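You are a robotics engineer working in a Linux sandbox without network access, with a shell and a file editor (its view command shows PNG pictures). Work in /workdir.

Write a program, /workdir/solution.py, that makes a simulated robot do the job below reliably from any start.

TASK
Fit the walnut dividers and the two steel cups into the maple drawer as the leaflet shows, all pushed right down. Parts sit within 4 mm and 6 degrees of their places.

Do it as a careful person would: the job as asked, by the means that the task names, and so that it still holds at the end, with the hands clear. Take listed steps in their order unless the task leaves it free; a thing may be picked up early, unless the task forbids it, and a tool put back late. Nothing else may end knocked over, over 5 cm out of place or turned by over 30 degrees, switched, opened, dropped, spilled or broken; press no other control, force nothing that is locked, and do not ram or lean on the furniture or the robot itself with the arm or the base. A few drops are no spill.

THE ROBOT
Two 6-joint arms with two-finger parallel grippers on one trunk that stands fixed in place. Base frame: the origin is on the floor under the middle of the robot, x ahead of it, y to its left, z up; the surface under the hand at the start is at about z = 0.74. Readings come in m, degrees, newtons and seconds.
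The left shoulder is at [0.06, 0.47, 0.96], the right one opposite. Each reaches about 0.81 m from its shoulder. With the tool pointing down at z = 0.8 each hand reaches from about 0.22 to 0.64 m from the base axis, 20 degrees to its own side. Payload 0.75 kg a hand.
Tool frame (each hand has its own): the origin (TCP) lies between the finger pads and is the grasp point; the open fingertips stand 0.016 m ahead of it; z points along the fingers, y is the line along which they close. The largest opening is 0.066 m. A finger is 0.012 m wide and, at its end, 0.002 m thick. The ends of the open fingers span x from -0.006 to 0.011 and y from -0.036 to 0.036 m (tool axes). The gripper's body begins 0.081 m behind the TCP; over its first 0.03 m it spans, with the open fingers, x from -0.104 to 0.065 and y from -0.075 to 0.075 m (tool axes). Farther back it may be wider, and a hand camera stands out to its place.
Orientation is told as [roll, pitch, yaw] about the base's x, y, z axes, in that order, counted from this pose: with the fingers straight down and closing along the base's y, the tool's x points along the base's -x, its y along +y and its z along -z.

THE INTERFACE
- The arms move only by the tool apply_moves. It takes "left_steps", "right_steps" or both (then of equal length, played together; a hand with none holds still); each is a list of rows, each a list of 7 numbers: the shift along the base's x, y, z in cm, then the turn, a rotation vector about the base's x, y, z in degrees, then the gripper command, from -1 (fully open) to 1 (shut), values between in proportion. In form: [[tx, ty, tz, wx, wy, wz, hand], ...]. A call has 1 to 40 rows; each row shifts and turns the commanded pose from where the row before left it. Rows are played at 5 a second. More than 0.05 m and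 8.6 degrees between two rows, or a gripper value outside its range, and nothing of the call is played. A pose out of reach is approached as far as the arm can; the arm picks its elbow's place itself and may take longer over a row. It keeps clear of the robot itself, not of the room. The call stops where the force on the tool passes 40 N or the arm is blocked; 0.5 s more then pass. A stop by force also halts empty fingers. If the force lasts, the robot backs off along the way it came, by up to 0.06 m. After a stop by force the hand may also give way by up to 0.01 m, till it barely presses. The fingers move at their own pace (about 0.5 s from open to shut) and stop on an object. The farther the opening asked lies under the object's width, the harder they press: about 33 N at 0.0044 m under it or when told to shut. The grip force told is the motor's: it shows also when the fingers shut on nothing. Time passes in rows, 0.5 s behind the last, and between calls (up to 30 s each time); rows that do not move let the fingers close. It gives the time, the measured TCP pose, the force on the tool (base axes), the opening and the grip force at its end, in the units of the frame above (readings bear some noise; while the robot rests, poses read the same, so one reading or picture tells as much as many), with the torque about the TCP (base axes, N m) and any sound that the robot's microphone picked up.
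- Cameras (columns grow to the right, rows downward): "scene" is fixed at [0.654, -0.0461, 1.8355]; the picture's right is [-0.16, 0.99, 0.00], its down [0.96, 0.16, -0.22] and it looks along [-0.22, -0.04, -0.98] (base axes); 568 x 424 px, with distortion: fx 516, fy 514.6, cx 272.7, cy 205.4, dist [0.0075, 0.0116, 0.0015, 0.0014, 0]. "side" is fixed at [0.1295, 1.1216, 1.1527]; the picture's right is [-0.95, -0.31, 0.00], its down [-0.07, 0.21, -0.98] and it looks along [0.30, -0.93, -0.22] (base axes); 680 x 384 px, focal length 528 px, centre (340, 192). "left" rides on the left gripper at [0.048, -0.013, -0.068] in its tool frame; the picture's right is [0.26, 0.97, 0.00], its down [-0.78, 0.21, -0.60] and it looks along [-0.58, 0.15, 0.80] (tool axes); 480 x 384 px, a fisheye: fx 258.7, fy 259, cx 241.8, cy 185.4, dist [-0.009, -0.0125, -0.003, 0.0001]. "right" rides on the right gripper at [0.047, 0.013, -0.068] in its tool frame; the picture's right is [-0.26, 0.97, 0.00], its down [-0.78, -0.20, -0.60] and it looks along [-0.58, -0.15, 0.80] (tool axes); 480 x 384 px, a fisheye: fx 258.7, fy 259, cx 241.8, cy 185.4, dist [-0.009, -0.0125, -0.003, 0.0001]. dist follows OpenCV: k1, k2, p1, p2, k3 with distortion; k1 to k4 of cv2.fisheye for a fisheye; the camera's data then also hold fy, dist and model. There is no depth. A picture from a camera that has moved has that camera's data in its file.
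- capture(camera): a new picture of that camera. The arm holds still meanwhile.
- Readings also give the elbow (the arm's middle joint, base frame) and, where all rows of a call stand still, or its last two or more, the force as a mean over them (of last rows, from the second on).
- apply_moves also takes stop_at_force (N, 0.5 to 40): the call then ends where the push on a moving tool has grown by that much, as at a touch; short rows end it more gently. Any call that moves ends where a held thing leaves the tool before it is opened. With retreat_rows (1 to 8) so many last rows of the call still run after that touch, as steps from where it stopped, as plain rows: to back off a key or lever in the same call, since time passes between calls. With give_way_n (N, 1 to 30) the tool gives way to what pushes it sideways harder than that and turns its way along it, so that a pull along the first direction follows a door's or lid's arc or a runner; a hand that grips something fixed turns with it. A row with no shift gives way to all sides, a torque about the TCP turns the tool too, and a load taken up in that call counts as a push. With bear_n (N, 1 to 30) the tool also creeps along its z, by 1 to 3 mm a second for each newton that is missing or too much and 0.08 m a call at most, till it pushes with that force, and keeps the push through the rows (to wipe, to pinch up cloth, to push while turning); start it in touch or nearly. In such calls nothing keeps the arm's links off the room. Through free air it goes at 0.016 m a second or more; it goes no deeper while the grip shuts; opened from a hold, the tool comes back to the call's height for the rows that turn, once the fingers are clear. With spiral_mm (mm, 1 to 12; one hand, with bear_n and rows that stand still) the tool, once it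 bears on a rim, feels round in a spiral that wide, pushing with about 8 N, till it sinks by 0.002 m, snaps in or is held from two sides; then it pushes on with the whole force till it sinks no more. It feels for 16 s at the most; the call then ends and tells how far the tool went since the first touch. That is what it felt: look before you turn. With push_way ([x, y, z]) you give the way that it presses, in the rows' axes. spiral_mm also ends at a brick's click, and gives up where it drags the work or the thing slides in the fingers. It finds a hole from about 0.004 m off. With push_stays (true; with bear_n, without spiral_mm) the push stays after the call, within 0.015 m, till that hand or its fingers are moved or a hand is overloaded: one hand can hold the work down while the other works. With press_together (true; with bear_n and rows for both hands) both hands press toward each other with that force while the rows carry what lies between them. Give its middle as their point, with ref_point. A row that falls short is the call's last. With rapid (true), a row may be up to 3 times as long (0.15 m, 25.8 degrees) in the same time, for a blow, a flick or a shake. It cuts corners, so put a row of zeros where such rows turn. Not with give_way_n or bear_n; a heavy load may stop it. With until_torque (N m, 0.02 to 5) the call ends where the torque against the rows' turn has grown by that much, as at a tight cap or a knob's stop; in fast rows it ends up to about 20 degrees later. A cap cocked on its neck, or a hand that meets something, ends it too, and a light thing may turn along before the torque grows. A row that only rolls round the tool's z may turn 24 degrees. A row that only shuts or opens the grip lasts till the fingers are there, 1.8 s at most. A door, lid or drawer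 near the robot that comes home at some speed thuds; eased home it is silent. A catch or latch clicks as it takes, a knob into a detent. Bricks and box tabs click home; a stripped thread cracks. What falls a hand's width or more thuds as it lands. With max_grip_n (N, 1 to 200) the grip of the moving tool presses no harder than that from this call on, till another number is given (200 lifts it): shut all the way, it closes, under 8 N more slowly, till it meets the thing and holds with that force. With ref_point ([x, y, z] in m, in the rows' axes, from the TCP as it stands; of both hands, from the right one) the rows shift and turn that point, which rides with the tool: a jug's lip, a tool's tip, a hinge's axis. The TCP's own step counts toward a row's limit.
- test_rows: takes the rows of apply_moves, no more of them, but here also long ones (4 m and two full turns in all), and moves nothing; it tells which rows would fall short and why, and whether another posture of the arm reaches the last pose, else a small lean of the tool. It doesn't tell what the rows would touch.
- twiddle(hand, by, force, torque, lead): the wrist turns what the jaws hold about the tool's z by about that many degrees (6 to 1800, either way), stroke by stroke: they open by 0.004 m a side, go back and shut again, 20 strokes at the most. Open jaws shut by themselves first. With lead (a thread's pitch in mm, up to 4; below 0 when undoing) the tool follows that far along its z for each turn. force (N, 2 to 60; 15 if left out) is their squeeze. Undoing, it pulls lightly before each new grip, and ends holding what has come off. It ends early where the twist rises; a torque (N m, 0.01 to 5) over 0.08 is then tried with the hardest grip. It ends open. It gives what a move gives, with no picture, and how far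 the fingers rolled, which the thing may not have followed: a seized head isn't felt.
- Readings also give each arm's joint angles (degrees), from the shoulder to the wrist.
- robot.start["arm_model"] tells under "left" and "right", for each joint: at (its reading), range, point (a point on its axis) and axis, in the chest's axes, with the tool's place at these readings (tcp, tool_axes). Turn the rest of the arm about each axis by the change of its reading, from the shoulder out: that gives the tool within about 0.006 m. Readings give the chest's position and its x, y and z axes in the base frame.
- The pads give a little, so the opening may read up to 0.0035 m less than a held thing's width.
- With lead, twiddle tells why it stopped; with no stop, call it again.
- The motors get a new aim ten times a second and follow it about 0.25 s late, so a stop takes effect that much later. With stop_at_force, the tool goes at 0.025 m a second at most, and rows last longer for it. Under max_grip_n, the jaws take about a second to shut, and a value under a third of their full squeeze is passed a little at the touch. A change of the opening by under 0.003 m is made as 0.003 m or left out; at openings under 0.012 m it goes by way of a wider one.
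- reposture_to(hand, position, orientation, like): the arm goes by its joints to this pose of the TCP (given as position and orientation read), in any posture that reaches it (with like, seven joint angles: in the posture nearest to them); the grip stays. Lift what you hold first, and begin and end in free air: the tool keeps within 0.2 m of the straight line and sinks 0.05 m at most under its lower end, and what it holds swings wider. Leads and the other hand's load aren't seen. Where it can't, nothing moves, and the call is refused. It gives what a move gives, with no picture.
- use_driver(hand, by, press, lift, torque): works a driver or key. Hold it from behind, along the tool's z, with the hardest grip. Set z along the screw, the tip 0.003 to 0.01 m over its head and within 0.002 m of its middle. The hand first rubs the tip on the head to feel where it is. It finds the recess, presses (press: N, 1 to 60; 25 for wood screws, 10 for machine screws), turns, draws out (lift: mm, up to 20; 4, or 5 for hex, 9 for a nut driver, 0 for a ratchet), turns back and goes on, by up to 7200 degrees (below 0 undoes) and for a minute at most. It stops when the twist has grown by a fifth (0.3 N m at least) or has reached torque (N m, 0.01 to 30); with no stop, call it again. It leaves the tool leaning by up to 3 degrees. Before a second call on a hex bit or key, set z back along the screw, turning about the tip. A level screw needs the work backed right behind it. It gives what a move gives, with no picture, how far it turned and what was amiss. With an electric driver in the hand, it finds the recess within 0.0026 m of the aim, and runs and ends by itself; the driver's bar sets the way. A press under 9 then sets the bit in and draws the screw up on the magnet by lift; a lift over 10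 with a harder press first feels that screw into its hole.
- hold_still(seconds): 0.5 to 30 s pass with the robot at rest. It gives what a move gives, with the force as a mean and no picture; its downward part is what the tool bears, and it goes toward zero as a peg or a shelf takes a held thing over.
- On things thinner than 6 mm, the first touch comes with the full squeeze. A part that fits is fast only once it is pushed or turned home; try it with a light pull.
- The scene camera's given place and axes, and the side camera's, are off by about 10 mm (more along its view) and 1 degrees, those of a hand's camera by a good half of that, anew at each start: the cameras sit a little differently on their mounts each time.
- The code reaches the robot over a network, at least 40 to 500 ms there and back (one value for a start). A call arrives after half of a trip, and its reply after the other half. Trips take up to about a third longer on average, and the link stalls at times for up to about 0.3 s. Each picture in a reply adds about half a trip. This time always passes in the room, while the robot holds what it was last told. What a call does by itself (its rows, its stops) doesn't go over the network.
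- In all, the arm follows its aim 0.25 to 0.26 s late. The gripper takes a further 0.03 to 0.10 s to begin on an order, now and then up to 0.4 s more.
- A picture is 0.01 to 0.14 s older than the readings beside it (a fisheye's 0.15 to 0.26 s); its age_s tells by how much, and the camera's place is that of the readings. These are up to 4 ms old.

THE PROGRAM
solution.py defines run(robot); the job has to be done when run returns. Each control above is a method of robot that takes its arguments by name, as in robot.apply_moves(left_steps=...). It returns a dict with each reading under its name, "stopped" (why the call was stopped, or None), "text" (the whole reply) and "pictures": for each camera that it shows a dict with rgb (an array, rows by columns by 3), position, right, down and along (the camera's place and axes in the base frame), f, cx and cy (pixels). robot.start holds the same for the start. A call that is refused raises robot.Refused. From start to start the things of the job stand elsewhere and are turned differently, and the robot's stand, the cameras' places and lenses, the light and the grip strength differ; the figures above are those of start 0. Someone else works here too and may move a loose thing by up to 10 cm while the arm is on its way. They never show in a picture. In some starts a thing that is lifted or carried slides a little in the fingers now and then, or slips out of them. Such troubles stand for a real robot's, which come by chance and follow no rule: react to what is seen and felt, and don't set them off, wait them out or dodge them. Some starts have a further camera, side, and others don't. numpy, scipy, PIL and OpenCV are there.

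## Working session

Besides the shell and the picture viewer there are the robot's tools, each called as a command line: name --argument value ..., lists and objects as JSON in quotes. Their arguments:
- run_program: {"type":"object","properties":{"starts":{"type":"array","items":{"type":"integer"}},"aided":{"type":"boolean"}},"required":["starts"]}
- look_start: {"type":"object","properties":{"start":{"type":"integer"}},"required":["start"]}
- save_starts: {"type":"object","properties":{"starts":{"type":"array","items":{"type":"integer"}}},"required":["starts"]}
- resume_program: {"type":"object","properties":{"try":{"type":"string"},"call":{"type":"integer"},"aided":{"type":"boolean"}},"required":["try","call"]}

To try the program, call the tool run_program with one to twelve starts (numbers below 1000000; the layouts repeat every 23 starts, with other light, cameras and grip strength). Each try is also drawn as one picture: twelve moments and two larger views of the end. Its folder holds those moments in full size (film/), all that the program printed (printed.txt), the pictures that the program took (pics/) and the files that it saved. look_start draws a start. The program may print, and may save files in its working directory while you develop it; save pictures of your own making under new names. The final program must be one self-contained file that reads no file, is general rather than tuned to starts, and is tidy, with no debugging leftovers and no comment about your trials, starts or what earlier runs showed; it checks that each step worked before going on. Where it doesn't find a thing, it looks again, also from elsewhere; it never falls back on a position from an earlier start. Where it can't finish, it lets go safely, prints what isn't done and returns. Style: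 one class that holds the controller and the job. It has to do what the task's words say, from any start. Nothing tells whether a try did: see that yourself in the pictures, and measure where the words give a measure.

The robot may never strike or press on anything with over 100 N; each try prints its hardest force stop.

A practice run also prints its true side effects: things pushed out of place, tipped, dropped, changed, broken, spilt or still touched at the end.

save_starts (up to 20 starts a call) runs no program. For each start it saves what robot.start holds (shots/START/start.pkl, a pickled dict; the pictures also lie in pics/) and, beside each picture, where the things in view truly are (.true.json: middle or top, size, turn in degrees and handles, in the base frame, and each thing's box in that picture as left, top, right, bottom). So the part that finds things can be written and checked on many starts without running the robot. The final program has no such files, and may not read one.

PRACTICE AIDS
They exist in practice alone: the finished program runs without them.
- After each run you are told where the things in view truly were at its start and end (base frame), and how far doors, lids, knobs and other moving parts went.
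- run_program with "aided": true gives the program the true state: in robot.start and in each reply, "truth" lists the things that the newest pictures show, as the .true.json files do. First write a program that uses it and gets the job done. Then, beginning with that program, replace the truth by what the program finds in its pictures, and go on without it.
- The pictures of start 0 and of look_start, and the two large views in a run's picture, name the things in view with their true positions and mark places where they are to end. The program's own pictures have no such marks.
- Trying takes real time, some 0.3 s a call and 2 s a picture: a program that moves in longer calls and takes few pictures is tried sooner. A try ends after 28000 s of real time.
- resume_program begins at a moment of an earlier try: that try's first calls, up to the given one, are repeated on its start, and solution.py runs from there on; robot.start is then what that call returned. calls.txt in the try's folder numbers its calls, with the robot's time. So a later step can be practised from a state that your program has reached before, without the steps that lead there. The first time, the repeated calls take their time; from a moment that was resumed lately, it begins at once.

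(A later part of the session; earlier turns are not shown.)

```bash
cd /workdir && cat src/c_find.py src/d_move.py src/e_plan.py
```

```text
    # Finding: a thing's pattern is slid and turned over the picture, as it looks from straight above.

    def cues(self, shot, height):
        """What a picture shows on the chart's cells at a height in mm, as maps from 0 to 1."""
        points = apply(inverse(shot.camera.pose), CHART + [0, 0, height * MM])
        pixels = project(shot.picture, points).astype(np.float32)
        colours = cv2.remap(shot.image, pixels, None, cv2.INTER_LINEAR)
        seen = cv2.remap(shot.clear.astype(np.uint8), pixels, None, cv2.INTER_NEAREST) * (points[..., 2] > 0)
        suits, logs = self.materials(colours), np.log(colours + 0.025)
        blue = logs[..., 2] - logs[..., 0]
        table = ramp(blue - np.percentile(blue[(seen > 0) & (colours[..., 1] > 0.3)], 94), -0.19, -0.07)
        ridge = cv2.morphologyEx(logs[..., 1], cv2.MORPH_TOPHAT, np.ones((5, 5), np.uint8))
        maps = dict(wood=np.maximum(suits[MAPLE], suits[WALNUT]), walnut=suits[WALNUT],
                    paint=suits[PAINT] * (1 - table), steel=suits[STEEL] * (1 - table), rim=suits[STEEL] * ramp(ridge, 0.05, 0.6),
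                    table=table, thing=1 - table)
        return {name: values * seen for name, values in maps.items()}

    def pattern(self, thing):
        """Layers of cue, height, margin and rectangles (middles and half sizes), in mm, and the turns to try."""
        u, v = HALF_U + WALL, HALF_V + WALL
        if thing.kind == "drawer":
            return [("wood", 70, 18, [(0, 0, u, v)]), ("paint", 95, 18, [(-u - 9, 0, 10, 137)])], range(0, 360, 4)
        if thing.kind == "leaflet":
            return [("thing", 15, 20, [(-80, 0, 17, 210)]), ("paint", 70, 25, [(-45, 0, 65, 210)])], range(-40, 41, 4)
        if thing.kind == "cup":
            return [("steel", 55, 20, [(0, 0, 28, 28)]),
                    ("rim", 72, 7, [(26, 0, 2, 27), (-26, 0, 2, 27), (0, 26, 27, 2), (0, -26, 27, 2)])], range(0, 90, 5)
        bars = [(*part.local[:2, 3] / MM, PART_SIZES[part.kind][0] / 2, 7) for part in self.family(thing)]
        return [("walnut", 42, 16, bars), ("wood", 6, 15, [(0, 0, *RESTS[thing.kind][0])] + bars)], range(0, 360, 4)

    def vacant(self, thing):
        """Which cells of the chart lie on the table and under no other thing that has been found."""
        free = self.table_top.copy()
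        for other in self.things:
            if other is not thing:
                points = apply(inverse(other.pose), CHART)[..., :2]
                free &= ((points < other.shape.boxes[:, 0, :2].min(0)) | (points > other.shape.boxes[:, 1, :2].max(0))).any(2)
        return free.astype(np.float32)

    def sightings(self, shot, thing):
        """The few level poses on the table at which a thing's pattern stands out most."""
        layers, yaws = self.pattern(thing)
        vacant, scores = self.vacant(thing), np.ones((len(yaws), *CHART.shape[:2]), np.float32)
        for cue, height, margin, rectangles in layers:
            values = self.cues(shot, height)[cue].astype(np.float32)
            middles, halves = np.array(rectangles).reshape(-1, 2, 2).transpose(1, 0, 2)
            reach = int((np.linalg.norm(np.abs(middles) + halves, axis=1).max() + margin) * MM / CELL)
            cells = np.moveaxis(np.mgrid[-reach:reach + 1, -reach:reach + 1], 0, -1) * CELL / MM
            for score, yaw in zip(scores, yaws):
                outside = (np.abs((cells @ turn(z=yaw * DEG)[:2, :2])[:, :, None] - middles) - halves).max(3).min(2)
                inside = ramp(outside, 1.5, -1.5)
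                band = (1 - inside) * (outside < margin)
                score *= np.maximum(cv2.filter2D(values, -1, inside / inside.sum() - band / band.sum()), 0.01)
                if cue == layers[0][0]:
                    score *= ramp(cv2.filter2D(vacant, -1, inside / inside.sum()), 0.6, 0.9)
        poses, least = [], max(0.5 * scores.max(), 0.015)
        while len(poses) < 4 and scores.max() > least:
            index, row, column = np.unravel_index(scores.argmax(), scores.shape)
            poses.append(shift(*CHART[row, column]) @ turn(z=yaws[index] * DEG) @ shift(z=-thing.shape.boxes[:, 0, 2].min()))
            self.last_scores.append(scores.max())
            alike = np.abs((np.subtract(yaws, yaws[index]) + 180) % 360 - 180) < 100
            scores[alike, max(row - 12, 0):row + 13, max(column - 12, 0):column + 13] = 0
        return poses

    def outline_table(self, shot):
        """Marks the cells of the chart that lie within the outline of the blue table."""
        blue = cv2.morphologyEx((self.cues(shot, 0)["table"] > 0.5).astype(np.uint8), cv2.MORPH_OPEN, np.ones((3, 3), np.uint8))
        _, labels, stats, _ = cv2.connectedComponentsWithStats(blue)
        areas = stats[1:, cv2.CC_STAT_AREA]
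        cells = np.argwhere(np.isin(labels, 1 + np.flatnonzero(areas > 0.15 * areas.max())))
        self.table_top = cv2.fillConvexPoly(np.zeros_like(blue), cv2.convexHull(cells[:, ::-1].astype(np.int32)), 1) > 0

    def locate(self, thing, shot):
        """Puts a thing where a picture shows it, with the camera's error; tells whether it was there."""
        local = thing.local
        for pose in self.sightings(shot, thing):
            self.settle(thing, None, pose, (4, 4, 0.3), (0.1, 0.1, 3))
            share = np.eye(len(self.doubt))
            share[thing.slot] += np.diag([1, 1, 0, 0, 0, 1]) @ np.linalg.solve(
                carry(pose, pose[:3, 3]), self.levers(shot.camera, pose[:3, 3]))
            self.doubt = share @ self.doubt @ share.T
            if thing.kind == "leaflet" or self.fit(shot, self.family(thing), 0.4) is not None:
                self.things += [thing] * (thing not in self.things)
                return True
        self.settle(thing, None, local, (4, 4, 0.3), (0.1, 0.1, 3))
        return False

    # Moving: paths are joint angles, and each joint's command leads by its friction.

    def send(self, arm, rows, **options):
        """Plays rows and takes in the readings; raises if the arm was stopped or lost what it held."""
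        for first in range(0, len(rows), 40):
            reply = self.robot.apply_moves(**{arm.name + "_steps": [[*map(float, row), arm.grip] for row in rows[first:first + 40]]}, **options)
            for each in self.arms:
                angles = backward(each, self.reading(reply, each.name))
                travel = np.abs(angles - each.angles) @ [1, 1, 1, 0.3, 0.5, 0.15]
                self.doubt[each.slot, each.slot] += np.eye(6) * (0.006 * travel) ** 2
                each.angles, each.gap, each.force = angles, reply[each.name + "_finger_gap"], np.array(reply[each.name + "_wrist_force"])
            self.refresh()
            if reply["stopped"]:
                arm.aim, arm.slack = arm.angles + arm.bias, np.zeros(6)
                raise Setback(f"the {arm.name} arm was stopped: {reply['stopped']}")

    def play(self, arm, path, pressing=False):
        rows, start, anchor = [], arm.angles, arm.angles
        slack = np.clip(arm.slack, -FRICTION, FRICTION)
        for angles in path - arm.errors:
            moved = np.abs(angles - anchor) > 0.06 * DEG
            slack, anchor = np.where(moved, np.sign(angles - anchor) * FRICTION, slack), np.where(moved, angles, anchor)
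            aim = angles + arm.bias + slack
            twist = twist_between(forward(arm, arm.aim)[0], forward(arm, aim)[0]) / np.repeat([0.01, DEG], 3)
            pieces = int(max(np.linalg.norm(twist[:3]) / 4.8, np.linalg.norm(twist[3:]) / 8.4)) + 1
            rows += [twist / pieces] * pieces
            arm.aim = aim
        self.send(arm, rows + [np.zeros(6)])
        lag = arm.aim - arm.angles
        if not pressing:
            far = np.abs(arm.angles - start) > 1.5 * FRICTION
            arm.bias = lag - np.where(far, slack, np.clip(lag - arm.bias, -FRICTION, FRICTION))
        arm.slack = lag - arm.bias

    def open_to(self, arm, gap):
        grip = float(np.clip(1 - 2 * gap / FULL_GAP, -1, 1))
        if grip != arm.grip:
            arm.grip = grip
            self.send(arm, [np.zeros(6)] * 2)

    def slide(self, arm, goal, step=20 * MM, pressing=False):
        """Takes the tool to goal along a straight line."""
        twist = twist_between(arm.pose, goal)
        count = int(max(np.linalg.norm(twist[:3]) / step, np.linalg.norm(twist[3:]) / (5 * DEG))) + 1
        path = backward(arm, np.array([motion(twist * (i + 1) / count, arm.pose[:3, 3]) @ arm.pose for i in range(count)]))
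        if ((path < JOINT_RANGE[0] - 7 * DEG) | (path > JOINT_RANGE[1] + 5 * DEG)).any():
            raise Setback(f"the {arm.name} arm does not reach")
        self.play(arm, path, pressing)

    def clearance(self, shape, poses, ignore=()):
        """The gap, up to 6 cm, between shape at each of poses and the things that are not in a hand."""
        gaps = np.full(len(poses), 60 * MM)
        for thing in self.nodes:
            if thing.shape and thing.kind != "hand" and thing not in ignore and thing.parent not in self.arms:
                hulls = [Record(boxes=np.array([[s.boxes[:, 0].min(0), s.boxes[:, 1].max(0)]])) for s in (shape, thing.shape)]
                near = distance(hulls[0], poses, hulls[1], thing.pose) < gaps
                if near.any():
                    gaps[near] = np.minimum(gaps[near], distance(shape, poses[near], thing.shape, thing.pose))
        return gaps

    def other(self, arm):
        return self.arms[arm is self.arms[0]]

    def apart(self, arm, path, drop=0.0):
        """The gap between the two arms at each posture of path, with the other one so much lower."""
        other = self.other(arm)
        beside = self.pieces(other, [other.angles + other.errors])
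        return np.min([distance(*own, shape, shift(z=-drop) @ poses[0])
                       for own, (shape, poses) in product(self.pieces(arm, path), beside)], 0)

    def pieces(self, arm, path):
        """The shapes of the hand, the forearm and the load, with their poses along path."""
        tools, _, forearms = map(np.array, zip(*[forward(arm, angles) for angles in path]))
        load = [(arm.held.shape, tools @ arm.held.local)] if arm.held else []
        return [(arm.shape, tools), (self.shapes["forearm"], forearms), *load]

    def room(self, arm, path):
        """The gap that an arm leaves to everything else at each posture of path."""
        return np.min([self.clearance(*piece) for piece in self.pieces(arm, path)] + [self.apart(arm, path)], 0)

    def travel(self, arm, goal):
        """Takes the tool to goal by the first of some joint paths that keeps clear of everything."""
        start, end = arm.angles + arm.errors, backward(arm, goal)
        other = self.other(arm)
        if not other.held and min(self.apart(arm, [end]), self.apart(arm, [end], -0.1), self.apart(arm, [(start + end) / 2])) < 40 * MM:
            self.park(other)
        needed = min(25 * MM, 0.75 * self.room(arm, [start, end]).min())
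        up, back = np.array([0, -12, 0, 0, 12, 0]) * DEG, np.array([0, -28, 35, 0, -7, 0]) * DEG
        random = np.random.default_rng(0)
        exits, entries = ([here, here + up, here + back, here + up + back, backward(arm, pose @ shift(z=-90 * MM))]
                          for here, pose in ((start, arm.pose), (end, goal)))
        detours = (start + end) / 2 + back + random.normal(size=(40, 6)) * [0.2, 0.2, 0.3, 0.4, 0.3, 1.0]
        routes = [[], *product(exits, entries), *product(detours), *product(exits[-1:], detours, entries[-1:])]
        paths = []
        for route in routes:
            stops, path = [start, *[np.clip(stop, *JOINT_RANGE) for stop in route], end], []
            for a, b in zip(stops, stops[1:]):
                path += list(np.linspace(a, b, int(np.linalg.norm((b - a) * [2.2, 2.2, 1.8, 1, 1.2, 1]) / (6.5 * DEG)) + 2)[1:])
            paths.append(np.array(path))
        for path in sorted(paths, key=len):
            if self.room(arm, path).min() >= needed:
                return self.play(arm, path)
        raise Setback(f"the {arm.name} arm finds no free way")

    def park(self, arm):
        goal = shift(*arm.shoulder) @ shift(0.17, 0.1 * arm.side, 0.12) @ turn(y=np.pi)
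        if np.linalg.norm(goal[:3, 3] - arm.pose[:3, 3]) > 50 * MM:
            self.travel(arm, goal)

    def watch(self, arm, target, facing, drop=0.0):
        """Takes an arm's camera to where it sees target along facing or against it, clear of the other arm's way down."""
        eye = shift(*arm.camera.local[:3, 3]) @ turn(y=-20 * DEG)
        options = np.array(list(product(np.arange(0, 360, 15), (25, 38, 50), (0, 30, 150, 180, 210, 330), (0.2, 0.25, 0.31))))
        angles = np.c_[options[:, 0], 90 + options[:, 1], options[:, 2]]
        sights = np.tile(np.eye(4), (len(options), 1, 1))
        sights[:, :3, :3] = Rotation.from_euler("ZYZ", angles, degrees=True).as_matrix()
        sights[:, :3, 3] = target - options[:, 3:] * sights[:, :3, 2]
        tools = np.concatenate([sights @ inverse(eye), arm.pose[None]])
        sights, postures = tools @ eye, backward(arm, tools)
        lines = target - sights[:, :3, 3]
        ranges = np.linalg.norm(lines, axis=1)
        costs = (strain(arm, tools) + 4 * (1 - np.abs(lines @ facing) / ranges) + 8 * np.abs(ranges - 0.2) + 2 * np.abs(sights[:, 2, 1])
                 + 20 * (1 - (lines * sights[:, :3, 2]).sum(1) / ranges) + 0.15 * np.linalg.norm(postures - arm.angles, axis=1))
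        costs[-1] -= 0.6
        for index in np.argsort(costs)[:min(150, np.isfinite(costs).sum())]:
            posture = postures[index:index + 1]
            if min(self.room(arm, posture), self.apart(arm, posture, drop), self.apart(arm, posture, drop / 2)) > 35 * MM:
                if index < len(options):
                    self.open_to(arm, FULL_GAP)
                    self.travel(arm, tools[index])
                return
        self.park(arm)

    # Planning: which hand takes a part where, and whether it has to be handed over.

    def grips(self, kind):
        """Tool poses in a part's axes that pinch solid wood or steel near its top, with their widths and costs."""
        length, thickness, height = np.array(PART_SIZES[kind]) * MM
        edges = [(shift(z=height / 2 - depth * MM), thickness, extra) for depth, extra in ((10, 0), (4, 0.5))]
        if kind == "cup":
            edges = [(turn(z=yaw * DEG) @ shift(z=height / 2 - depth * MM), length, 0) for yaw, depth in product((0, 90), (3, 18))]
            edges += [(turn(z=yaw * DEG) @ shift(0, (length - SHEET * MM) / 2, height / 2 - depth * MM), SHEET * MM, extra)
                      for yaw, (depth, extra) in product((0, 90, 180, 270), ((3, 0.3), (-1, 1.5)))]
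        spacing = 10 * MM if length > 0.1 else 5 * MM
        steps = int((length / 2 - 10 * MM) / spacing + 1e-6)
        options = np.array(list(product((0, 180), np.arange(-75, 76, 7.5), np.arange(-steps, steps + 1) * spacing)))
        costs = (options[:, 1] / 35) ** 2 + (WEIGHTS[kind] * options[:, 2] / 0.03) ** 2 + (options[:, 2] / length) ** 2
        shape, grips = self.shapes[kind], []
        for edge, width, extra in edges:
            poses = np.array([edge @ turn(z=yaw * DEG) @ shift(along) @ turn(y=np.pi + lean * DEG) for yaw, lean, along in options])
            pads = np.array([(x * MM, width / 2 - 0.5 * MM, z * MM, 1) for x, z in ((0, 5), (0, 15), (-7, 6), (7, 6))])
            points = (poses @ pads.T).transpose(0, 2, 1)[:, :, None, :3]
            points[:, 2:, :, 2] = np.minimum(points[:, 2:, :, 2], height / 2 - MM)
            sound = ((points >= shape.boxes[:, 0]) & (points <= shape.boxes[:, 1])).all(3).any(2).all(1)
            sound &= distance(hand_shape(openings(width)[0]), poses, shape, np.eye(4)) > MM
            sound &= distance(hand_shape(width, fingers=False), poses, shape, np.eye(4)) > 6 * MM
            grips += [(pose, width, cost + extra) for pose, cost in zip(poses[sound], costs[sound])]
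        return np.rec.array(grips, GRIP)

    def grip_costs(self, arm, part, pose, grips, rise, placing=False):
        """What it costs an arm to hold a part at pose, and that much higher, by each grip; infinite where it cannot."""
        tools = pose @ grips.pose
        costs = np.maximum(strain(arm, tools), strain(arm, shift(z=rise) @ tools))
        for width in np.unique(grips.width):
            free = np.isfinite(costs) & (grips.width == width)
            room = self.clearance(hand_shape(openings(width)[placing]), tools[free], [part])
            costs[free] += np.where(room > 2 * MM, ramp(room, 9 * MM, 2 * MM), np.inf)
        return costs

    def place_options(self, arm, part, place, grips):
        """For each grip: the cost of fitting the part with it, the part's pose in the drawer and its height on release."""
        costs, choices = np.full(len(grips), np.inf), [None] * len(grips)
        turns = {"cross": (0,), "cup": (0, 90, 180, 270)}.get(part.kind, (0, 180))
        for yaw, lift in product(turns, np.array([0, 5, 10, 14, 18, 24]) * MM):
            local, better = place.local @ turn(z=yaw * DEG), np.flatnonzero(costs > 120 * lift)
            found = 120 * lift + self.grip_costs(arm, part, shift(z=lift) @ self.drawer.pose @ local, grips[better],
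                                                 place.mouth + HOVER - lift, placing=True)
            for index in better[found < costs[better]]:
                choices[index] = Record(place=place, local=local, lift=lift)
            costs[better] = np.minimum(costs[better], found)
        return costs, choices

    @staticmethod
    def pairs(grips, totals, limit):
        """The pairs of grips with which two hands can meet and part, by rising total cost up to limit."""
        order = np.flatnonzero(totals < limit)
        order, body = order[np.argsort(totals.flat[order])], hand_shape(0, fingers=False, sweep=70)
        for batch in np.split(order, range(2000, len(order), 2000)):
            first, second = np.unravel_index(batch, totals.shape)
            relative = inverse(grips.pose[first]) @ grips.pose[second]
            gaps = distance(body, relative, body, np.eye(4))
            for widths in product(np.unique(grips.width), repeat=2):
                chosen = (gaps > 7 * MM) & (grips.width[first] == widths[0]) & (grips.width[second] == widths[1])
                gaps[chosen] = distance(hand_shape(openings(widths[1])[0], sweep=70), relative[chosen],
                                        hand_shape(openings(widths[0])[1], sweep=70), np.eye(4))
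            yield from zip(first[gaps > 7 * MM], second[gaps > 7 * MM])

    def meeting(self, part, giver, first, taker, second):
        """The best pose over the table at which two hands can hold a part at these tool poses, or None."""
        middle, downward = (first[:3, 3] + second[:3, 3]) / 2, first[:3, 2] + second[:3, 2]
        poses = MEETINGS @ frame(Rotation.align_vectors([[0, 0, -1]], [downward])[0].as_matrix()) @ shift(*-middle)
        hands = (giver, first), (taker, second)
        costs = 10 * (MEETINGS[:, 2, 3] - TABLE) + sum(
            np.maximum(strain(arm, poses @ grip), strain(arm, poses @ grip @ shift(z=-70 * MM))) for arm, grip in hands)
        for pose in poses[np.argsort(costs)[:min(30, np.isfinite(costs).sum())], None]:
            own, other = ([(hand_shape(FULL_GAP), pose @ grip),
                           (self.shapes["forearm"], forward(arm, backward(arm, pose[0] @ grip))[2][None])] for arm, grip in hands)
            if (all(distance(*piece, shape, at[0]) > 35 * MM for piece, (shape, at) in list(product(own, other))[1:])
                    and all(self.clearance(*piece, [part]) > 35 * MM for piece in (own[0], other[0], (part.shape, pose)))):
                return pose[0]
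        return None

    def route(self, part, grips, picks, puts):
        """The cheapest way for a part to one place, or at least to the other hand, given each arm's costs of the grips."""
        best = Record(cost=100.0, part=part, giver=None)
        for arm, pick, (put, seats) in zip(self.arms, picks, puts):
            index = np.argmin(pick + put)
            if pick[index] + put[index] < best.cost:
                best = Record(cost=pick[index] + put[index], part=part, giver=arm, taker=arm, first=grips[index], seat=seats[index])
        for limit, (giver, pick), (taker, (put, seats)) in product((np.inf, 20), zip(self.arms, picks), zip(self.arms, puts)):
            if giver is not taker:
                totals = 2.5 + 0.5 * pick[:, None] + grips.cost + np.minimum(put, limit)
                for first, second in islice(self.pairs(grips, totals, best.cost), 20):
                    meeting = self.meeting(part, giver, grips.pose[first], taker, grips.pose[second])
                    if meeting is not None:
                        best = Record(cost=totals[first, second], part=part, giver=giver, taker=taker, first=grips[first],
                                      second=grips[second], meeting=meeting, seat=seats[second])
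                        break
        return best

    def plan(self, kind):
        """The route of the next part of a kind, such that the other one keeps a good route too."""
        parts = [part for part in self.parts if part.kind == kind and part.parent is not self.drawer]
        places = [place for place in self.places if place.kind == kind and not place.part]
        holder = next((arm for arm in self.arms if arm.held), None)
        grips = self.grips(kind)
        if holder:
            skew = np.linalg.norm(twist_between(holder.intended, inverse(holder.held.local))[3:])
            grips = np.rec.array([(inverse(holder.held.local), holder.width, np.inf), *grips.tolist()], GRIP)
        puts = [[self.place_options(arm, parts[0], place, grips) for arm in self.arms] for place in places]
        routes = []
        for part in parts:
            if holder and part is holder.held:
                picks = np.full((2, len(grips)), np.inf)
                picks[self.arms.index(holder), 0] = (skew / (8 * DEG)) ** 2
            else:
                picks = [grips.cost + self.grip_costs(arm, part, part.pose, grips, 60 * MM) for arm in self.arms]
            routes.append([self.route(part, grips, picks, each) for each in puts])
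        shares = min(([row[index] for row, index in zip(routes, order)] for order in permutations(range(len(places)))),
                     key=lambda chosen: sum(route.cost for route in chosen))
        best = min((route for route in shares if not holder or route.part is holder.held), key=lambda route: route.cost)
        if not best.giver:
            raise Setback(f"no hand can bring the {NAMES[kind]} to its place")
        return best
```

```bash
cd /workdir && cat src/f_job.py src/z_dev.py; cat ov.py ov2.py
```

```text
    # Looking: the estimate is confirmed before each step, and what is not there is sought.

    def loosen(self, thing, amount):
        """Allows that a thing has moved by about amount mm in the ways that are open to it."""
        if thing.parent in self.arms:
            across = np.abs(thing.local[1, :3])
            shifts, turns = 1 - across, 1.5 * across
        elif thing.parent is None:
            shifts, turns = (1, 1, 0), (0, 0, 1.5 if thing.kind == "cup" else 0.3)
        elif thing.parent is self.drawer:
            shifts, turns = (0.15, 0.1, 1), (0.15, 30 / PART_SIZES[thing.kind][0], 0.05)
        else:
            shifts, turns = (1, 0.5, 0.05), (1.2, 0.05, 0.2)
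        self.unsettle(thing, amount * np.array(shifts), amount * np.array(turns))

    def confirm(self, shot, thing, least=0.55):
        """Fits a thing to a picture, if need be as having been moved a little; tells whether it is there."""
        if self.fit(shot, self.family(thing), least) is not None:
            return True
        doubt = self.doubt.copy()
        self.loosen(thing, 5)
        if self.fit(shot, self.family(thing), least) is not None:
            return True
        self.doubt = doubt
        return False

    def look(self, arm, part, slip=1.0):
        """Fits the drawer and a part that is going into it to the pictures of both hands."""
        self.loosen(self.drawer, 0.2)
        self.loosen(part, slip)
        shots = [self.shoot(each.camera) for each in (self.other(arm), arm)]
        for thing in (self.drawer, part):
            if not any([self.confirm(shot, thing) for shot in shots]):
                raise Setback(f"the {NAMES[thing.kind]} is not where it should be")

    def seek(self, thing):
        """Finds a thing with the scene camera, or else with the free hands from several places."""
        if self.locate(thing, self.shoot(self.scene)):
            return
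        for y, arm in product((0.1, 0.4, -0.1), self.arms):
            if not arm.held:
                self.travel(arm, shift(0.33, y * arm.side, 1.04) @ turn(y=np.pi))
                if self.locate(thing, self.shoot(arm.camera)):
                    return self.park(arm)
        raise Failure(f"the {NAMES[thing.kind]} was not found")

    def survey(self):
        """Finds all things from above, then lets each hand's camera see the drawer."""
        for arm in self.arms:
            self.park(arm)
        self.outline_table(self.shoot(self.scene))
        for kind in ("drawer", *RESTS, "leaflet", "cup", "cup"):
            thing = self.add(kind, None, shift(z=-1), 0, 0)
            if kind == "drawer":
                self.drawer = thing
            elif kind == "cup":
                self.parts.append(thing)
            elif kind in RESTS:
                self.parts += [self.add(each, thing, shift(x * MM, y * MM, 31 * MM), (1, 0.4, 0.2), (0.5, 0.1, 0.2))
                               for each, x, y in RESTS[kind][1]]
            self.seek(thing)
        for arm in self.arms:
            shots = [self.shoot(arm.camera, self.robot.start["pictures"][arm.name])]
            for back, aside, height, yaw in ((0.14, 0.1, 1.0, 0), (0.08, 0.06, 0.93, -30)):
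                self.travel(arm, shift(self.drawer.pose[0, 3] - back, self.drawer.pose[1, 3] + aside * arm.side, height)
                            @ turn(z=yaw * DEG * arm.side) @ turn(y=np.pi))
                shots.append(self.shoot(arm.camera))
                if len(shots) == 2:
                    self.calibrate(arm.camera, shots)
                if not self.confirm(shots[-1], self.drawer):
                    self.park(arm)
                    self.seek(self.drawer)
            self.park(arm)

    # The job.

    def take(self, arm, part, grip, away):
        """Comes at a part from the direction away, closes on it by the given grip and checks the hold."""
        self.open_to(arm, openings(grip.width)[0])
        self.travel(arm, shift(*away * 65 * MM) @ part.pose @ grip.pose)
        rest = part.parent if part.parent and part.parent.kind in RESTS else None
        for thing in filter(None, (rest, part)):
            self.loosen(thing, 2)
        for height in (28 * MM, 0, 0):
            shot = self.shoot(arm.camera)
            if rest and len(self.family(rest)) > 1:
                self.confirm(shot, rest)
            if not self.confirm(shot, part):
                raise Setback(f"the {NAMES[part.kind]} is not where it should be")
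            goal = shift(*away * height) @ part.pose @ grip.pose
            if np.linalg.norm(twist_between(arm.pose, goal)[:3]) > 2 * MM:
                self.slide(arm, goal)
        self.open_to(arm, 0)
        if abs(arm.gap - grip.width + 1.5 * MM) > 3 * MM:
            raise Setback(f"the {arm.name} hand missed the {NAMES[part.kind]}")
        error = twist_between(inverse(grip.pose), inverse(arm.pose) @ part.pose) * [1, 0, 1, 0, 1, 0]
        across = np.abs(grip.pose[:3, 1])
        self.settle(part, arm, motion(error) @ inverse(grip.pose), 1.2 - 0.9 * across, 0.4 + 1.1 * across)
        arm.held, arm.width, arm.intended = part, grip.width, grip.pose
        if part in self.things:
            self.things.remove(part)

    def pick(self, plan):
        arm = plan.giver
        self.take(arm, plan.part, plan.first, np.array([0, 0, 1.0]))
        self.slide(arm, shift(z=70 * MM) @ arm.pose)
        if not self.holds(arm):
            raise Setback(f"the {NAMES[plan.part.kind]} did not come along")

    def holds(self, arm):
        """Tells whether both the opening and the hand's camera show the part in the hand."""
        self.loosen(arm.held, 1.5)
        return arm.gap > arm.width - 4.5 * MM and self.confirm(self.shoot(arm.camera), arm.held, 0.45)

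    def hand_over(self, plan):
        giver, taker, part = plan.giver, plan.taker, plan.part
        self.travel(giver, plan.meeting @ inverse(part.local))
        self.take(taker, part, plan.second, -(part.pose @ plan.second.pose)[:3, 2])
        giver.held = None
        self.open_to(giver, openings(giver.width)[1] + 6 * MM)
        self.slide(giver, giver.pose @ shift(z=-70 * MM))
        self.park(giver)
        if not self.holds(taker):
            raise Setback(f"the {NAMES[part.kind]} did not change hands")

    def offsets(self, part, local):
        """Where a part's two lower ends are from their seats: along, across and up."""
        length, _, height = np.array(PART_SIZES[part.kind]) * MM
        ends = np.array([[-length / 2, 0, -height / 2], [length / 2, 0, -height / 2]])
        return apply(inverse(self.drawer.pose @ local) @ part.pose, ends) - ends

    def wiggle(self, arm, seat, ends, depth, size):
        """Lowers the held part by depth from the heights of its ends, circling so that it drops in where it can."""
        length, _, tall = np.array(PART_SIZES[arm.held.kind]) * MM
        slope = np.clip(ends[0] - ends[1], -4 * MM, 4 * MM)
        poses, rows = [], 30
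        for row in range(1, rows + 1):
            swing = size * min(1, row / 3, (rows - row) / 3)
            foot = shift(0.7 * swing * np.sin(row * 0.8), swing * np.sin(row * 1.2),
                         ends.max() - abs(slope) / 2 - depth * row / rows - tall / 2)
            poses.append(foot @ turn(y=slope / length, z=swing / max(length, 0.12) * np.sin(row * 0.5)) @ shift(z=tall / 2))
        self.play(arm, backward(arm, self.drawer.pose @ seat.local @ np.array(poses) @ inverse(arm.held.local)), pressing=True)

    def lower(self, arm, seat, height, pressing=False):
        """Takes the held part to a height over its seat, and looks."""
        self.slide(arm, self.drawer.pose @ seat.local @ shift(z=height) @ inverse(arm.held.local), (5 if pressing else 10) * MM, pressing)
        self.look(arm, arm.held)

    def sink(self, arm, seat):
        """Works the held part down from just over its grooves; tells whether it got all the way."""
        part, gates, stalls = arm.held, seat.place.gates, 0
        for step in range(16):
            before = self.offsets(part, seat.local)[:, 2]
            if before.mean() < seat.lift + 1.5 * MM:
                return True
            gate = max(gate for gate in (*gates, -1) if gate < before.max() - 2 * MM)
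            if stalls or (step == 0 and self.eager()):
                self.wiggle(arm, seat, before + MM, 9 * MM if stalls else before.max() - gates[0] + 8 * MM, (1.3 + 0.5 * stalls) * MM)
                self.look(arm, part)
                self.report(arm, part, seat, f"wiggle{stalls}")
            else:
                gate = gate if step else gates[0]
                self.lower(arm, seat, max(before.mean() - 22 * MM, gate - 7 * MM, seat.lift - 4 * MM), pressing=True)
                self.report(arm, part, seat, "down")
            after = self.offsets(part, seat.local)[:, 2].max()
            caught = any(-2.5 * MM < after - gate < 2 * MM for gate in gates)
            stalls = stalls + 1 if caught or before.max() - after < 2 * MM else 0
            if stalls > 2:
                break
        return False

    def eager(self):
        return True

    def insert(self, arm, seat):
        part, place = arm.held, seat.place
        mouth = self.drawer.pose @ seat.local @ shift(z=place.mouth)
        self.travel(arm, shift(z=HOVER) @ mouth @ inverse(part.local))
        self.watch(self.other(arm), mouth[:3, 3], mouth[:3, 1], place.mouth + HOVER)
        self.look(arm, part, 3)
        for _ in range(2):
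            for height in (14 * MM, 3 * MM):
                self.lower(arm, seat, place.mouth + height)
                self.report(arm, part, seat, "hover")
            if self.sink(arm, seat):
                break
        else:
            raise Setback(f"the {NAMES[part.kind]} did not go in")
        self.open_to(arm, openings(arm.width)[1])
        arm.held, place.part, place.local = None, part, seat.local
        self.settle(part, self.drawer, seat.local, (0.6, 0.4, 0), (0.5, 0, 0.2))
        self.slide(arm, shift(z=75 * MM) @ arm.pose)
        self.look(arm, part, 2)
        self.report(arm, part, seat, "seated")

    def report(self, *what):
        pass

    def advance(self, kind):
        """Takes the next part of a kind one step on: into a hand, into the other hand or into the drawer."""
        plan = self.plan(kind)
        self.report(plan)
        if not plan.giver.held:
            self.pick(plan)
        elif plan.taker is not plan.giver:
            self.hand_over(plan)
        else:
            self.insert(plan.taker, plan.seat)

    def recover(self):
        """Backs the hands off, checks what they hold and sees where everything is now."""
        for arm in sorted(self.arms, key=lambda arm: bool(arm.held)):
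            if not arm.held and arm.grip > 0.99:
                self.open_to(arm, min(arm.gap + 14 * MM, FULL_GAP))
            posture = [arm.angles + arm.errors]
            if not arm.held and self.apart(arm, posture) < 25 * MM:
                self.slide(arm, arm.pose @ shift(z=-60 * MM))
            elif min(self.clearance(*piece)[0] for piece in self.pieces(arm, posture)) < 25 * MM:
                self.slide(arm, frame(arm.pose[:3, :3], np.r_[arm.pose[:2, 3], TABLE + 0.17]))
            if arm.held and not self.holds(arm):
                raise Failure(f"the {NAMES[arm.held.kind]} was dropped")
            if not arm.held:
                self.park(arm)
        shot = self.shoot(self.scene)
        for thing in list(self.things):
            if thing.kind != "leaflet" and self.family(thing):
                self.loosen(thing, 2)
                if not self.confirm(shot, thing, 0.4):
                    self.seek(thing)

    def fit_one(self, kind):
        """Gets one more part of a kind into the drawer, through a few setbacks if need be."""
        open_places = sum(not place.part for place in self.places)
        for _ in range(5):
            try:
                for _ in range(5):
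                    if sum(not place.part for place in self.places) < open_places:
                        return
                    self.advance(kind)
            except Setback as setback:
                print(f"{setback}; looking again")
                self.recover()
        raise Failure(f"a {NAMES[kind]} could not be fitted")

    def run(self):
        self.survey()
        for place in self.places:
            self.fit_one(place.kind)
        for arm in self.arms:
            self.park(arm)

import pickle, time, traceback, sys
np.set_printoptions(precision=1, suppress=True, linewidth=220)
KIND = {'maple drawer': 'drawer', 'long divider': 'long', 'notched cross divider': 'cross', 'medium divider': 'medium', 'short divider': 'short', 'square steel cup': 'cup',
        'long divider rest': 'long rest', 'short divider rest': 'short rest', 'drawer leaflet': 'leaflet'}
LOG = [None]
def log(*a): print(*a, file=LOG[0] or sys.stdout, flush=True)
class Spy:
    def __init__(s, robot): s.robot, s.start, s.calls, s.truth, s.time, s.pics, s.Refused = robot, robot.start, 0, robot.start.get('truth'), 0, 0, getattr(robot, 'Refused', ValueError)
    def __getattr__(s, name):
        def call(**k):
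            r = getattr(s.robot, name)(**k); s.calls += 1; s.time = r.get('time', s.time); s.pics += name == 'capture'
            if r.get('truth'): s.truth = r['truth']
            if r.get('stopped'): log('   STOPPED', s.calls, r['stopped'])
            if 'sound' in r.get('text', ''): log('   SOUND', s.calls, [l for l in r['text'].split('\n') if 'sound' in l])
            return r
        return call
class Dev(DrawerFitter):
    def __init__(s, robot):
        s.snaps, s.moves, s.coin = [], [], np.random.default_rng(int(time.time()))
        super().__init__(Spy(robot))
    def eager(s): return s.coin.random() < .5
    def truth_survey(s):
        th = s.robot.truth; th = th['things'] if isinstance(th, dict) else th
        P = {}
        for t in th: P.setdefault(KIND.get(t['name']), []).append(shift(*t['centre'][:2], TABLE) @ turn(z=t['yaw'] * DEG))
        shot = s.shoot(s.scene, s.robot.start['pictures']['scene']); s.outline_table(shot)
        s.drawer = s.add('drawer', None, P['drawer'][0] @ shift(.018), (3, 3, .3), (.1, .1, 1)); s.things.append(s.drawer)
        for kind, (_, slots) in RESTS.items():
            pose = P[kind][0] @ turn(z=np.pi / 2) if kind in P else P['long'][0] @ shift(y=-.0797) if kind == 'long rest' else P['medium'][0] @ shift(-.055, -.0275)
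            rest = s.add(kind, None, pose, (3, 3, .3), (.1, .1, 1)); s.things.append(rest)
            s.parts += [s.add(k, rest, shift(x * MM, y * MM, 31 * MM), (1, .4, .2), (.5, .1, .2)) for k, x, y in slots]
        s.parts += [s.add('cup', None, p @ shift(z=36 * MM), (3, 3, .3), (.1, .1, 2)) for p in P['cup']]; s.things += s.parts[-2:]
        leaf = s.add('leaflet', None, P['leaflet'][0] @ turn(z=np.pi / 2) if 'leaflet' in P else np.eye(4), 0, 0)
        if 'leaflet' not in P: s.locate(leaf, shot)
    def fit(s, shot, bodies, *a, **k):
        s.snaps.append(pickle.dumps(dict(nodes=[{**vars(n), 'shape': None, 'parent': n.parent and n.parent.slot.start // 6, 'held': None, 'camera': None} for n in s.nodes], doubt=s.doubt.astype('f4'),
                       pic=getattr(shot, 'number', 0), cam=shot.camera.slot.start // 6, bodies=[b.slot.start // 6 for b in bodies], call=s.robot.calls)))
        before = bodies[0].pose; cam = shot.camera.pose
        r = super().fit(shot, bodies, *a, **k)
        tw = twist_between(before, cam @ inverse(shot.camera.pose) @ bodies[0].pose) / np.repeat([MM, DEG], 3)
        if VERBOSE or r is None: log('    fit#%d %s %s' % (len(s.snaps) - 1, shot.camera.name, '+'.join(sorted({b.kind for b in bodies[:2]}))), s.last_note, 'REFUSED' if r is None else tw)
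        return r
    def shoot(s, camera, picture=None):
        shot = super().shoot(camera, picture); shot.number = 0 if picture else s.robot.pics
        return shot
    def note(s, shot, bodies, st):
        s.last_note = 'none' if st['hit'] is None else '%d/%d' % (st['hit'].sum(), (st['hit'] | ~st['hidden']).sum()); s.state = st
    def play(s, arm, path, pressing=False):
        a0, b0, s0 = arm.angles, arm.bias, arm.slack
        super().play(arm, path, pressing)
        s.moves.append(dict(arm=arm.name, start=a0, path=path - arm.errors, end=arm.angles, bias=b0, slack=s0, aim=arm.aim, pressing=pressing, force=arm.force, call=s.robot.calls, held=arm.held and arm.held.kind))
    def recover(s):
        log('[%d %.0fs] SETBACK' % (s.robot.calls, s.robot.time), repr(sys.exc_info()[1])); super().recover()
    def locate(s, thing, shot):
        s.last_scores = []; r = super().locate(thing, shot)
        log('locate', thing.kind, shot.camera.name, r, np.round(s.last_scores, 2).tolist(), thing.pose[:3, 3] / MM, '%.0f' % (np.arctan2(thing.pose[1, 0], thing.pose[0, 0]) / DEG)); return r
    def report(s, arm, part=None, seat=None, words=None):
        head = '[%d %.0fs]' % (s.robot.calls, s.robot.time)
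        if part is None:
            plan = arm; d = lambda g: 'at=%.0f,%.0f w=%.0f lean=%.0f cam=%+d' % (*g.pose[:2, 3] / MM, g.width / MM, np.degrees(np.arcsin(np.clip(g.pose[0, 2] + g.pose[1, 2], -1, 1))), np.sign(g.pose[0, 0] + g.pose[1, 0]))
            two = plan.taker is not plan.giver
            log(head, 'PLAN', plan.part.kind, 'held' if plan.giver.held else 'pick', 'cost %.1f' % plan.cost, plan.giver.name, d(plan.first), *((plan.taker.name, d(plan.second)) if two else ()),
                *(('lift %.0f' % (plan.seat.lift / MM), plan.seat.local[:2, 3] / MM) if plan.seat else ()))
            return
        o = s.offsets(part, seat.local) / MM
        tilt = twist_between(inverse(arm.intended), part.local) / np.repeat([MM, DEG], 3) if arm.held else ''
        log(head, '%-7s' % words, part.kind, o[0], o[1], 'F', arm.force, 'inhand', tilt)
VERBOSE = True
def run(robot):
    LOG[0] = open('log.txt', 'w'); job = Dev(robot); t0 = time.time()
    try: job.run()
    except Exception: traceback.print_exc(file=LOG[0]); print(repr(sys.exc_info()[1]))
    print('placed', sum(bool(p.part) for p in job.places), 'sim %.0f' % job.robot.time, 'real', round(time.time() - t0), 'cpu', round(time.process_time()), 'pics', job.robot.pics)
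    LOG[0].close(); pickle.dump((job.snaps, job.moves), open('snaps.pkl', 'wb'))
"""ov.py RUN fit# fit# ... [-s scale] [-c cols] [-r] : overlays of the estimate after each fit (state before next fit if same picture, else refit)"""
import sys, pickle, json, glob, os, importlib.util
import numpy as np, cv2
from PIL import Image
import solution as S
from solution import *
def load_pic(run, n):
    fs = sorted(f for f in glob.glob(f'{run}/pics/*.png') if not os.path.basename(f).startswith('000'))
    return fs[n - 1]
def pic(f):
    d = json.load(open(f[:-4] + '.json')); d['rgb'] = np.array(Image.open(f).convert('RGB')); return d
def restore(run, snaps, i):
    sn = pickle.loads(snaps[i])
    j = S.DrawerFitter.__new__(S.Dev); j.shapes = make_shapes(); j.snaps = []; j.moves = []
    j.nodes = [Record(**n) for n in sn['nodes']]; j.doubt = sn['doubt'].astype(float); j.doubt = (j.doubt + j.doubt.T) / 2
    w, V = np.linalg.eigh(j.doubt); j.doubt = (V * np.maximum(w, 1e-14)) @ V.T
    for n in j.nodes:
        n.parent = None if n.parent is None else j.nodes[n.parent]; n.shape = j.shapes.get(n.kind)
    j.arms = [n for n in j.nodes if n.kind == 'hand']
    for a in j.arms:
        a.camera = [n for n in j.nodes if n.parent is a and n.kind == 'camera'][0]
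        a.held = ([n for n in j.nodes if n.parent is a and n.kind != 'camera'] + [None])[0]
    j.drawer = ([n for n in j.nodes if n.kind == 'drawer'] + [None])[0]; j.parts = [n for n in j.nodes if n.kind in PART_SIZES]
    j.robot = Record(pics=0, calls=0); j.refresh()
    cam = j.nodes[sn['cam']]
    f = load_pic(run, sn['pic']) if sn['pic'] else f'{run}/pics/000_{cam.name}.png'
    return j, j.shoot(cam, pic(f)), [j.nodes[b] for b in sn['bodies']], f
def draw(j, shot, bodies, scale=2, lines=True, gamma=0.7):
    im = cv2.resize((255 * (shot.picture['rgb'] / 255.) ** gamma).astype('u1'), None, fx=scale, fy=scale, interpolation=cv2.INTER_CUBIC)
    if lines:
        e = j.outline(shot, bodies, 5)
        if len(e.pixels):
            _, st, ex, hid = j.candidates(shot, e, 3); ok = ((st > .25) & (abs(ex) < 1)).any(1)
            for p, o, h in zip(e.pixels, ok, hid):
                cv2.circle(im, tuple(np.round(((p + .5) * scale - .5) * 16).astype(int)), 14, (0, 255, 0) if o else (0, 120, 255) if h else (255, 0, 0), -1, cv2.LINE_AA, 4)
    return im[::-1, ::-1].copy() if shot.camera.parent else im
def sheet(ims, cols, out):
    h = max(i.shape[0] for i in ims); w = max(i.shape[1] for i in ims); rows = -(-len(ims) // cols)
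    o = np.zeros((rows * h, cols * w, 3), 'u1')
    for k, i in enumerate(ims): o[k // cols * h:k // cols * h + i.shape[0], k % cols * w:k % cols * w + i.shape[1]] = i
    Image.fromarray(o).save(out)
if __name__ == '__main__':
    import argparse
    ap = argparse.ArgumentParser(); ap.add_argument('run'); ap.add_argument('fits', nargs='+', type=int); ap.add_argument('-s', type=float, default=2); ap.add_argument('-c', type=int, default=2)
    ap.add_argument('-r', action='store_true'); ap.add_argument('-b', action='store_true'); ap.add_argument('-a', action='store_true'); a = ap.parse_args()
    run = glob.glob(f'runs/{a.run}*')[0]; snaps = pickle.load(open(run + '/snaps.pkl', 'rb'))[0]; ims = []
    for i in a.fits:
        j, shot, bodies, f = restore(run, snaps, i)
        if not a.b and not a.r: j.fit(shot, bodies, 0)
        im = draw(j, shot, [j.drawer] + j.parts if a.a else bodies, a.s, not a.r)
        cv2.putText(im, f'#{i} {os.path.basename(f)}', (5, 15), 0, .5, (255, 255, 0)); ims.append(im)
    sheet(ims, a.c, 'tmp/ov.png')
"""ov2.py RUN:fit[b|r|a] ... : overlays from several runs"""
from ov import *
import solution; solution.VERBOSE = False; solution.LOG[0] = open('/dev/null', 'w')
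ims = []; cache = {}; scale = float(os.environ.get('S', 1.3))
for arg in sys.argv[1:]:
    r, i = arg.split(':'); flags = i.lstrip('0123456789'); i = int(i[:len(i) - len(flags)])
    run = 'runs/' + r.replace('_', '_start'); snaps = cache.setdefault(run, None) or pickle.load(open(run + '/snaps.pkl', 'rb'))[0]; cache[run] = snaps
    j, shot, bodies, f = restore(run, snaps, i)
    if 'b' not in flags and 'r' not in flags: j.fit(shot, bodies, 0)
    im = draw(j, shot, [j.drawer] + j.parts if 'a' in flags else bodies, scale, 'r' not in flags)
    cv2.putText(im, f'{arg} {os.path.basename(f)}', (5, 15), 0, .5, (255, 255, 0)); ims.append(im)
sheet(ims, int(os.environ.get('C', 3)), 'tmp/ov.png')
```

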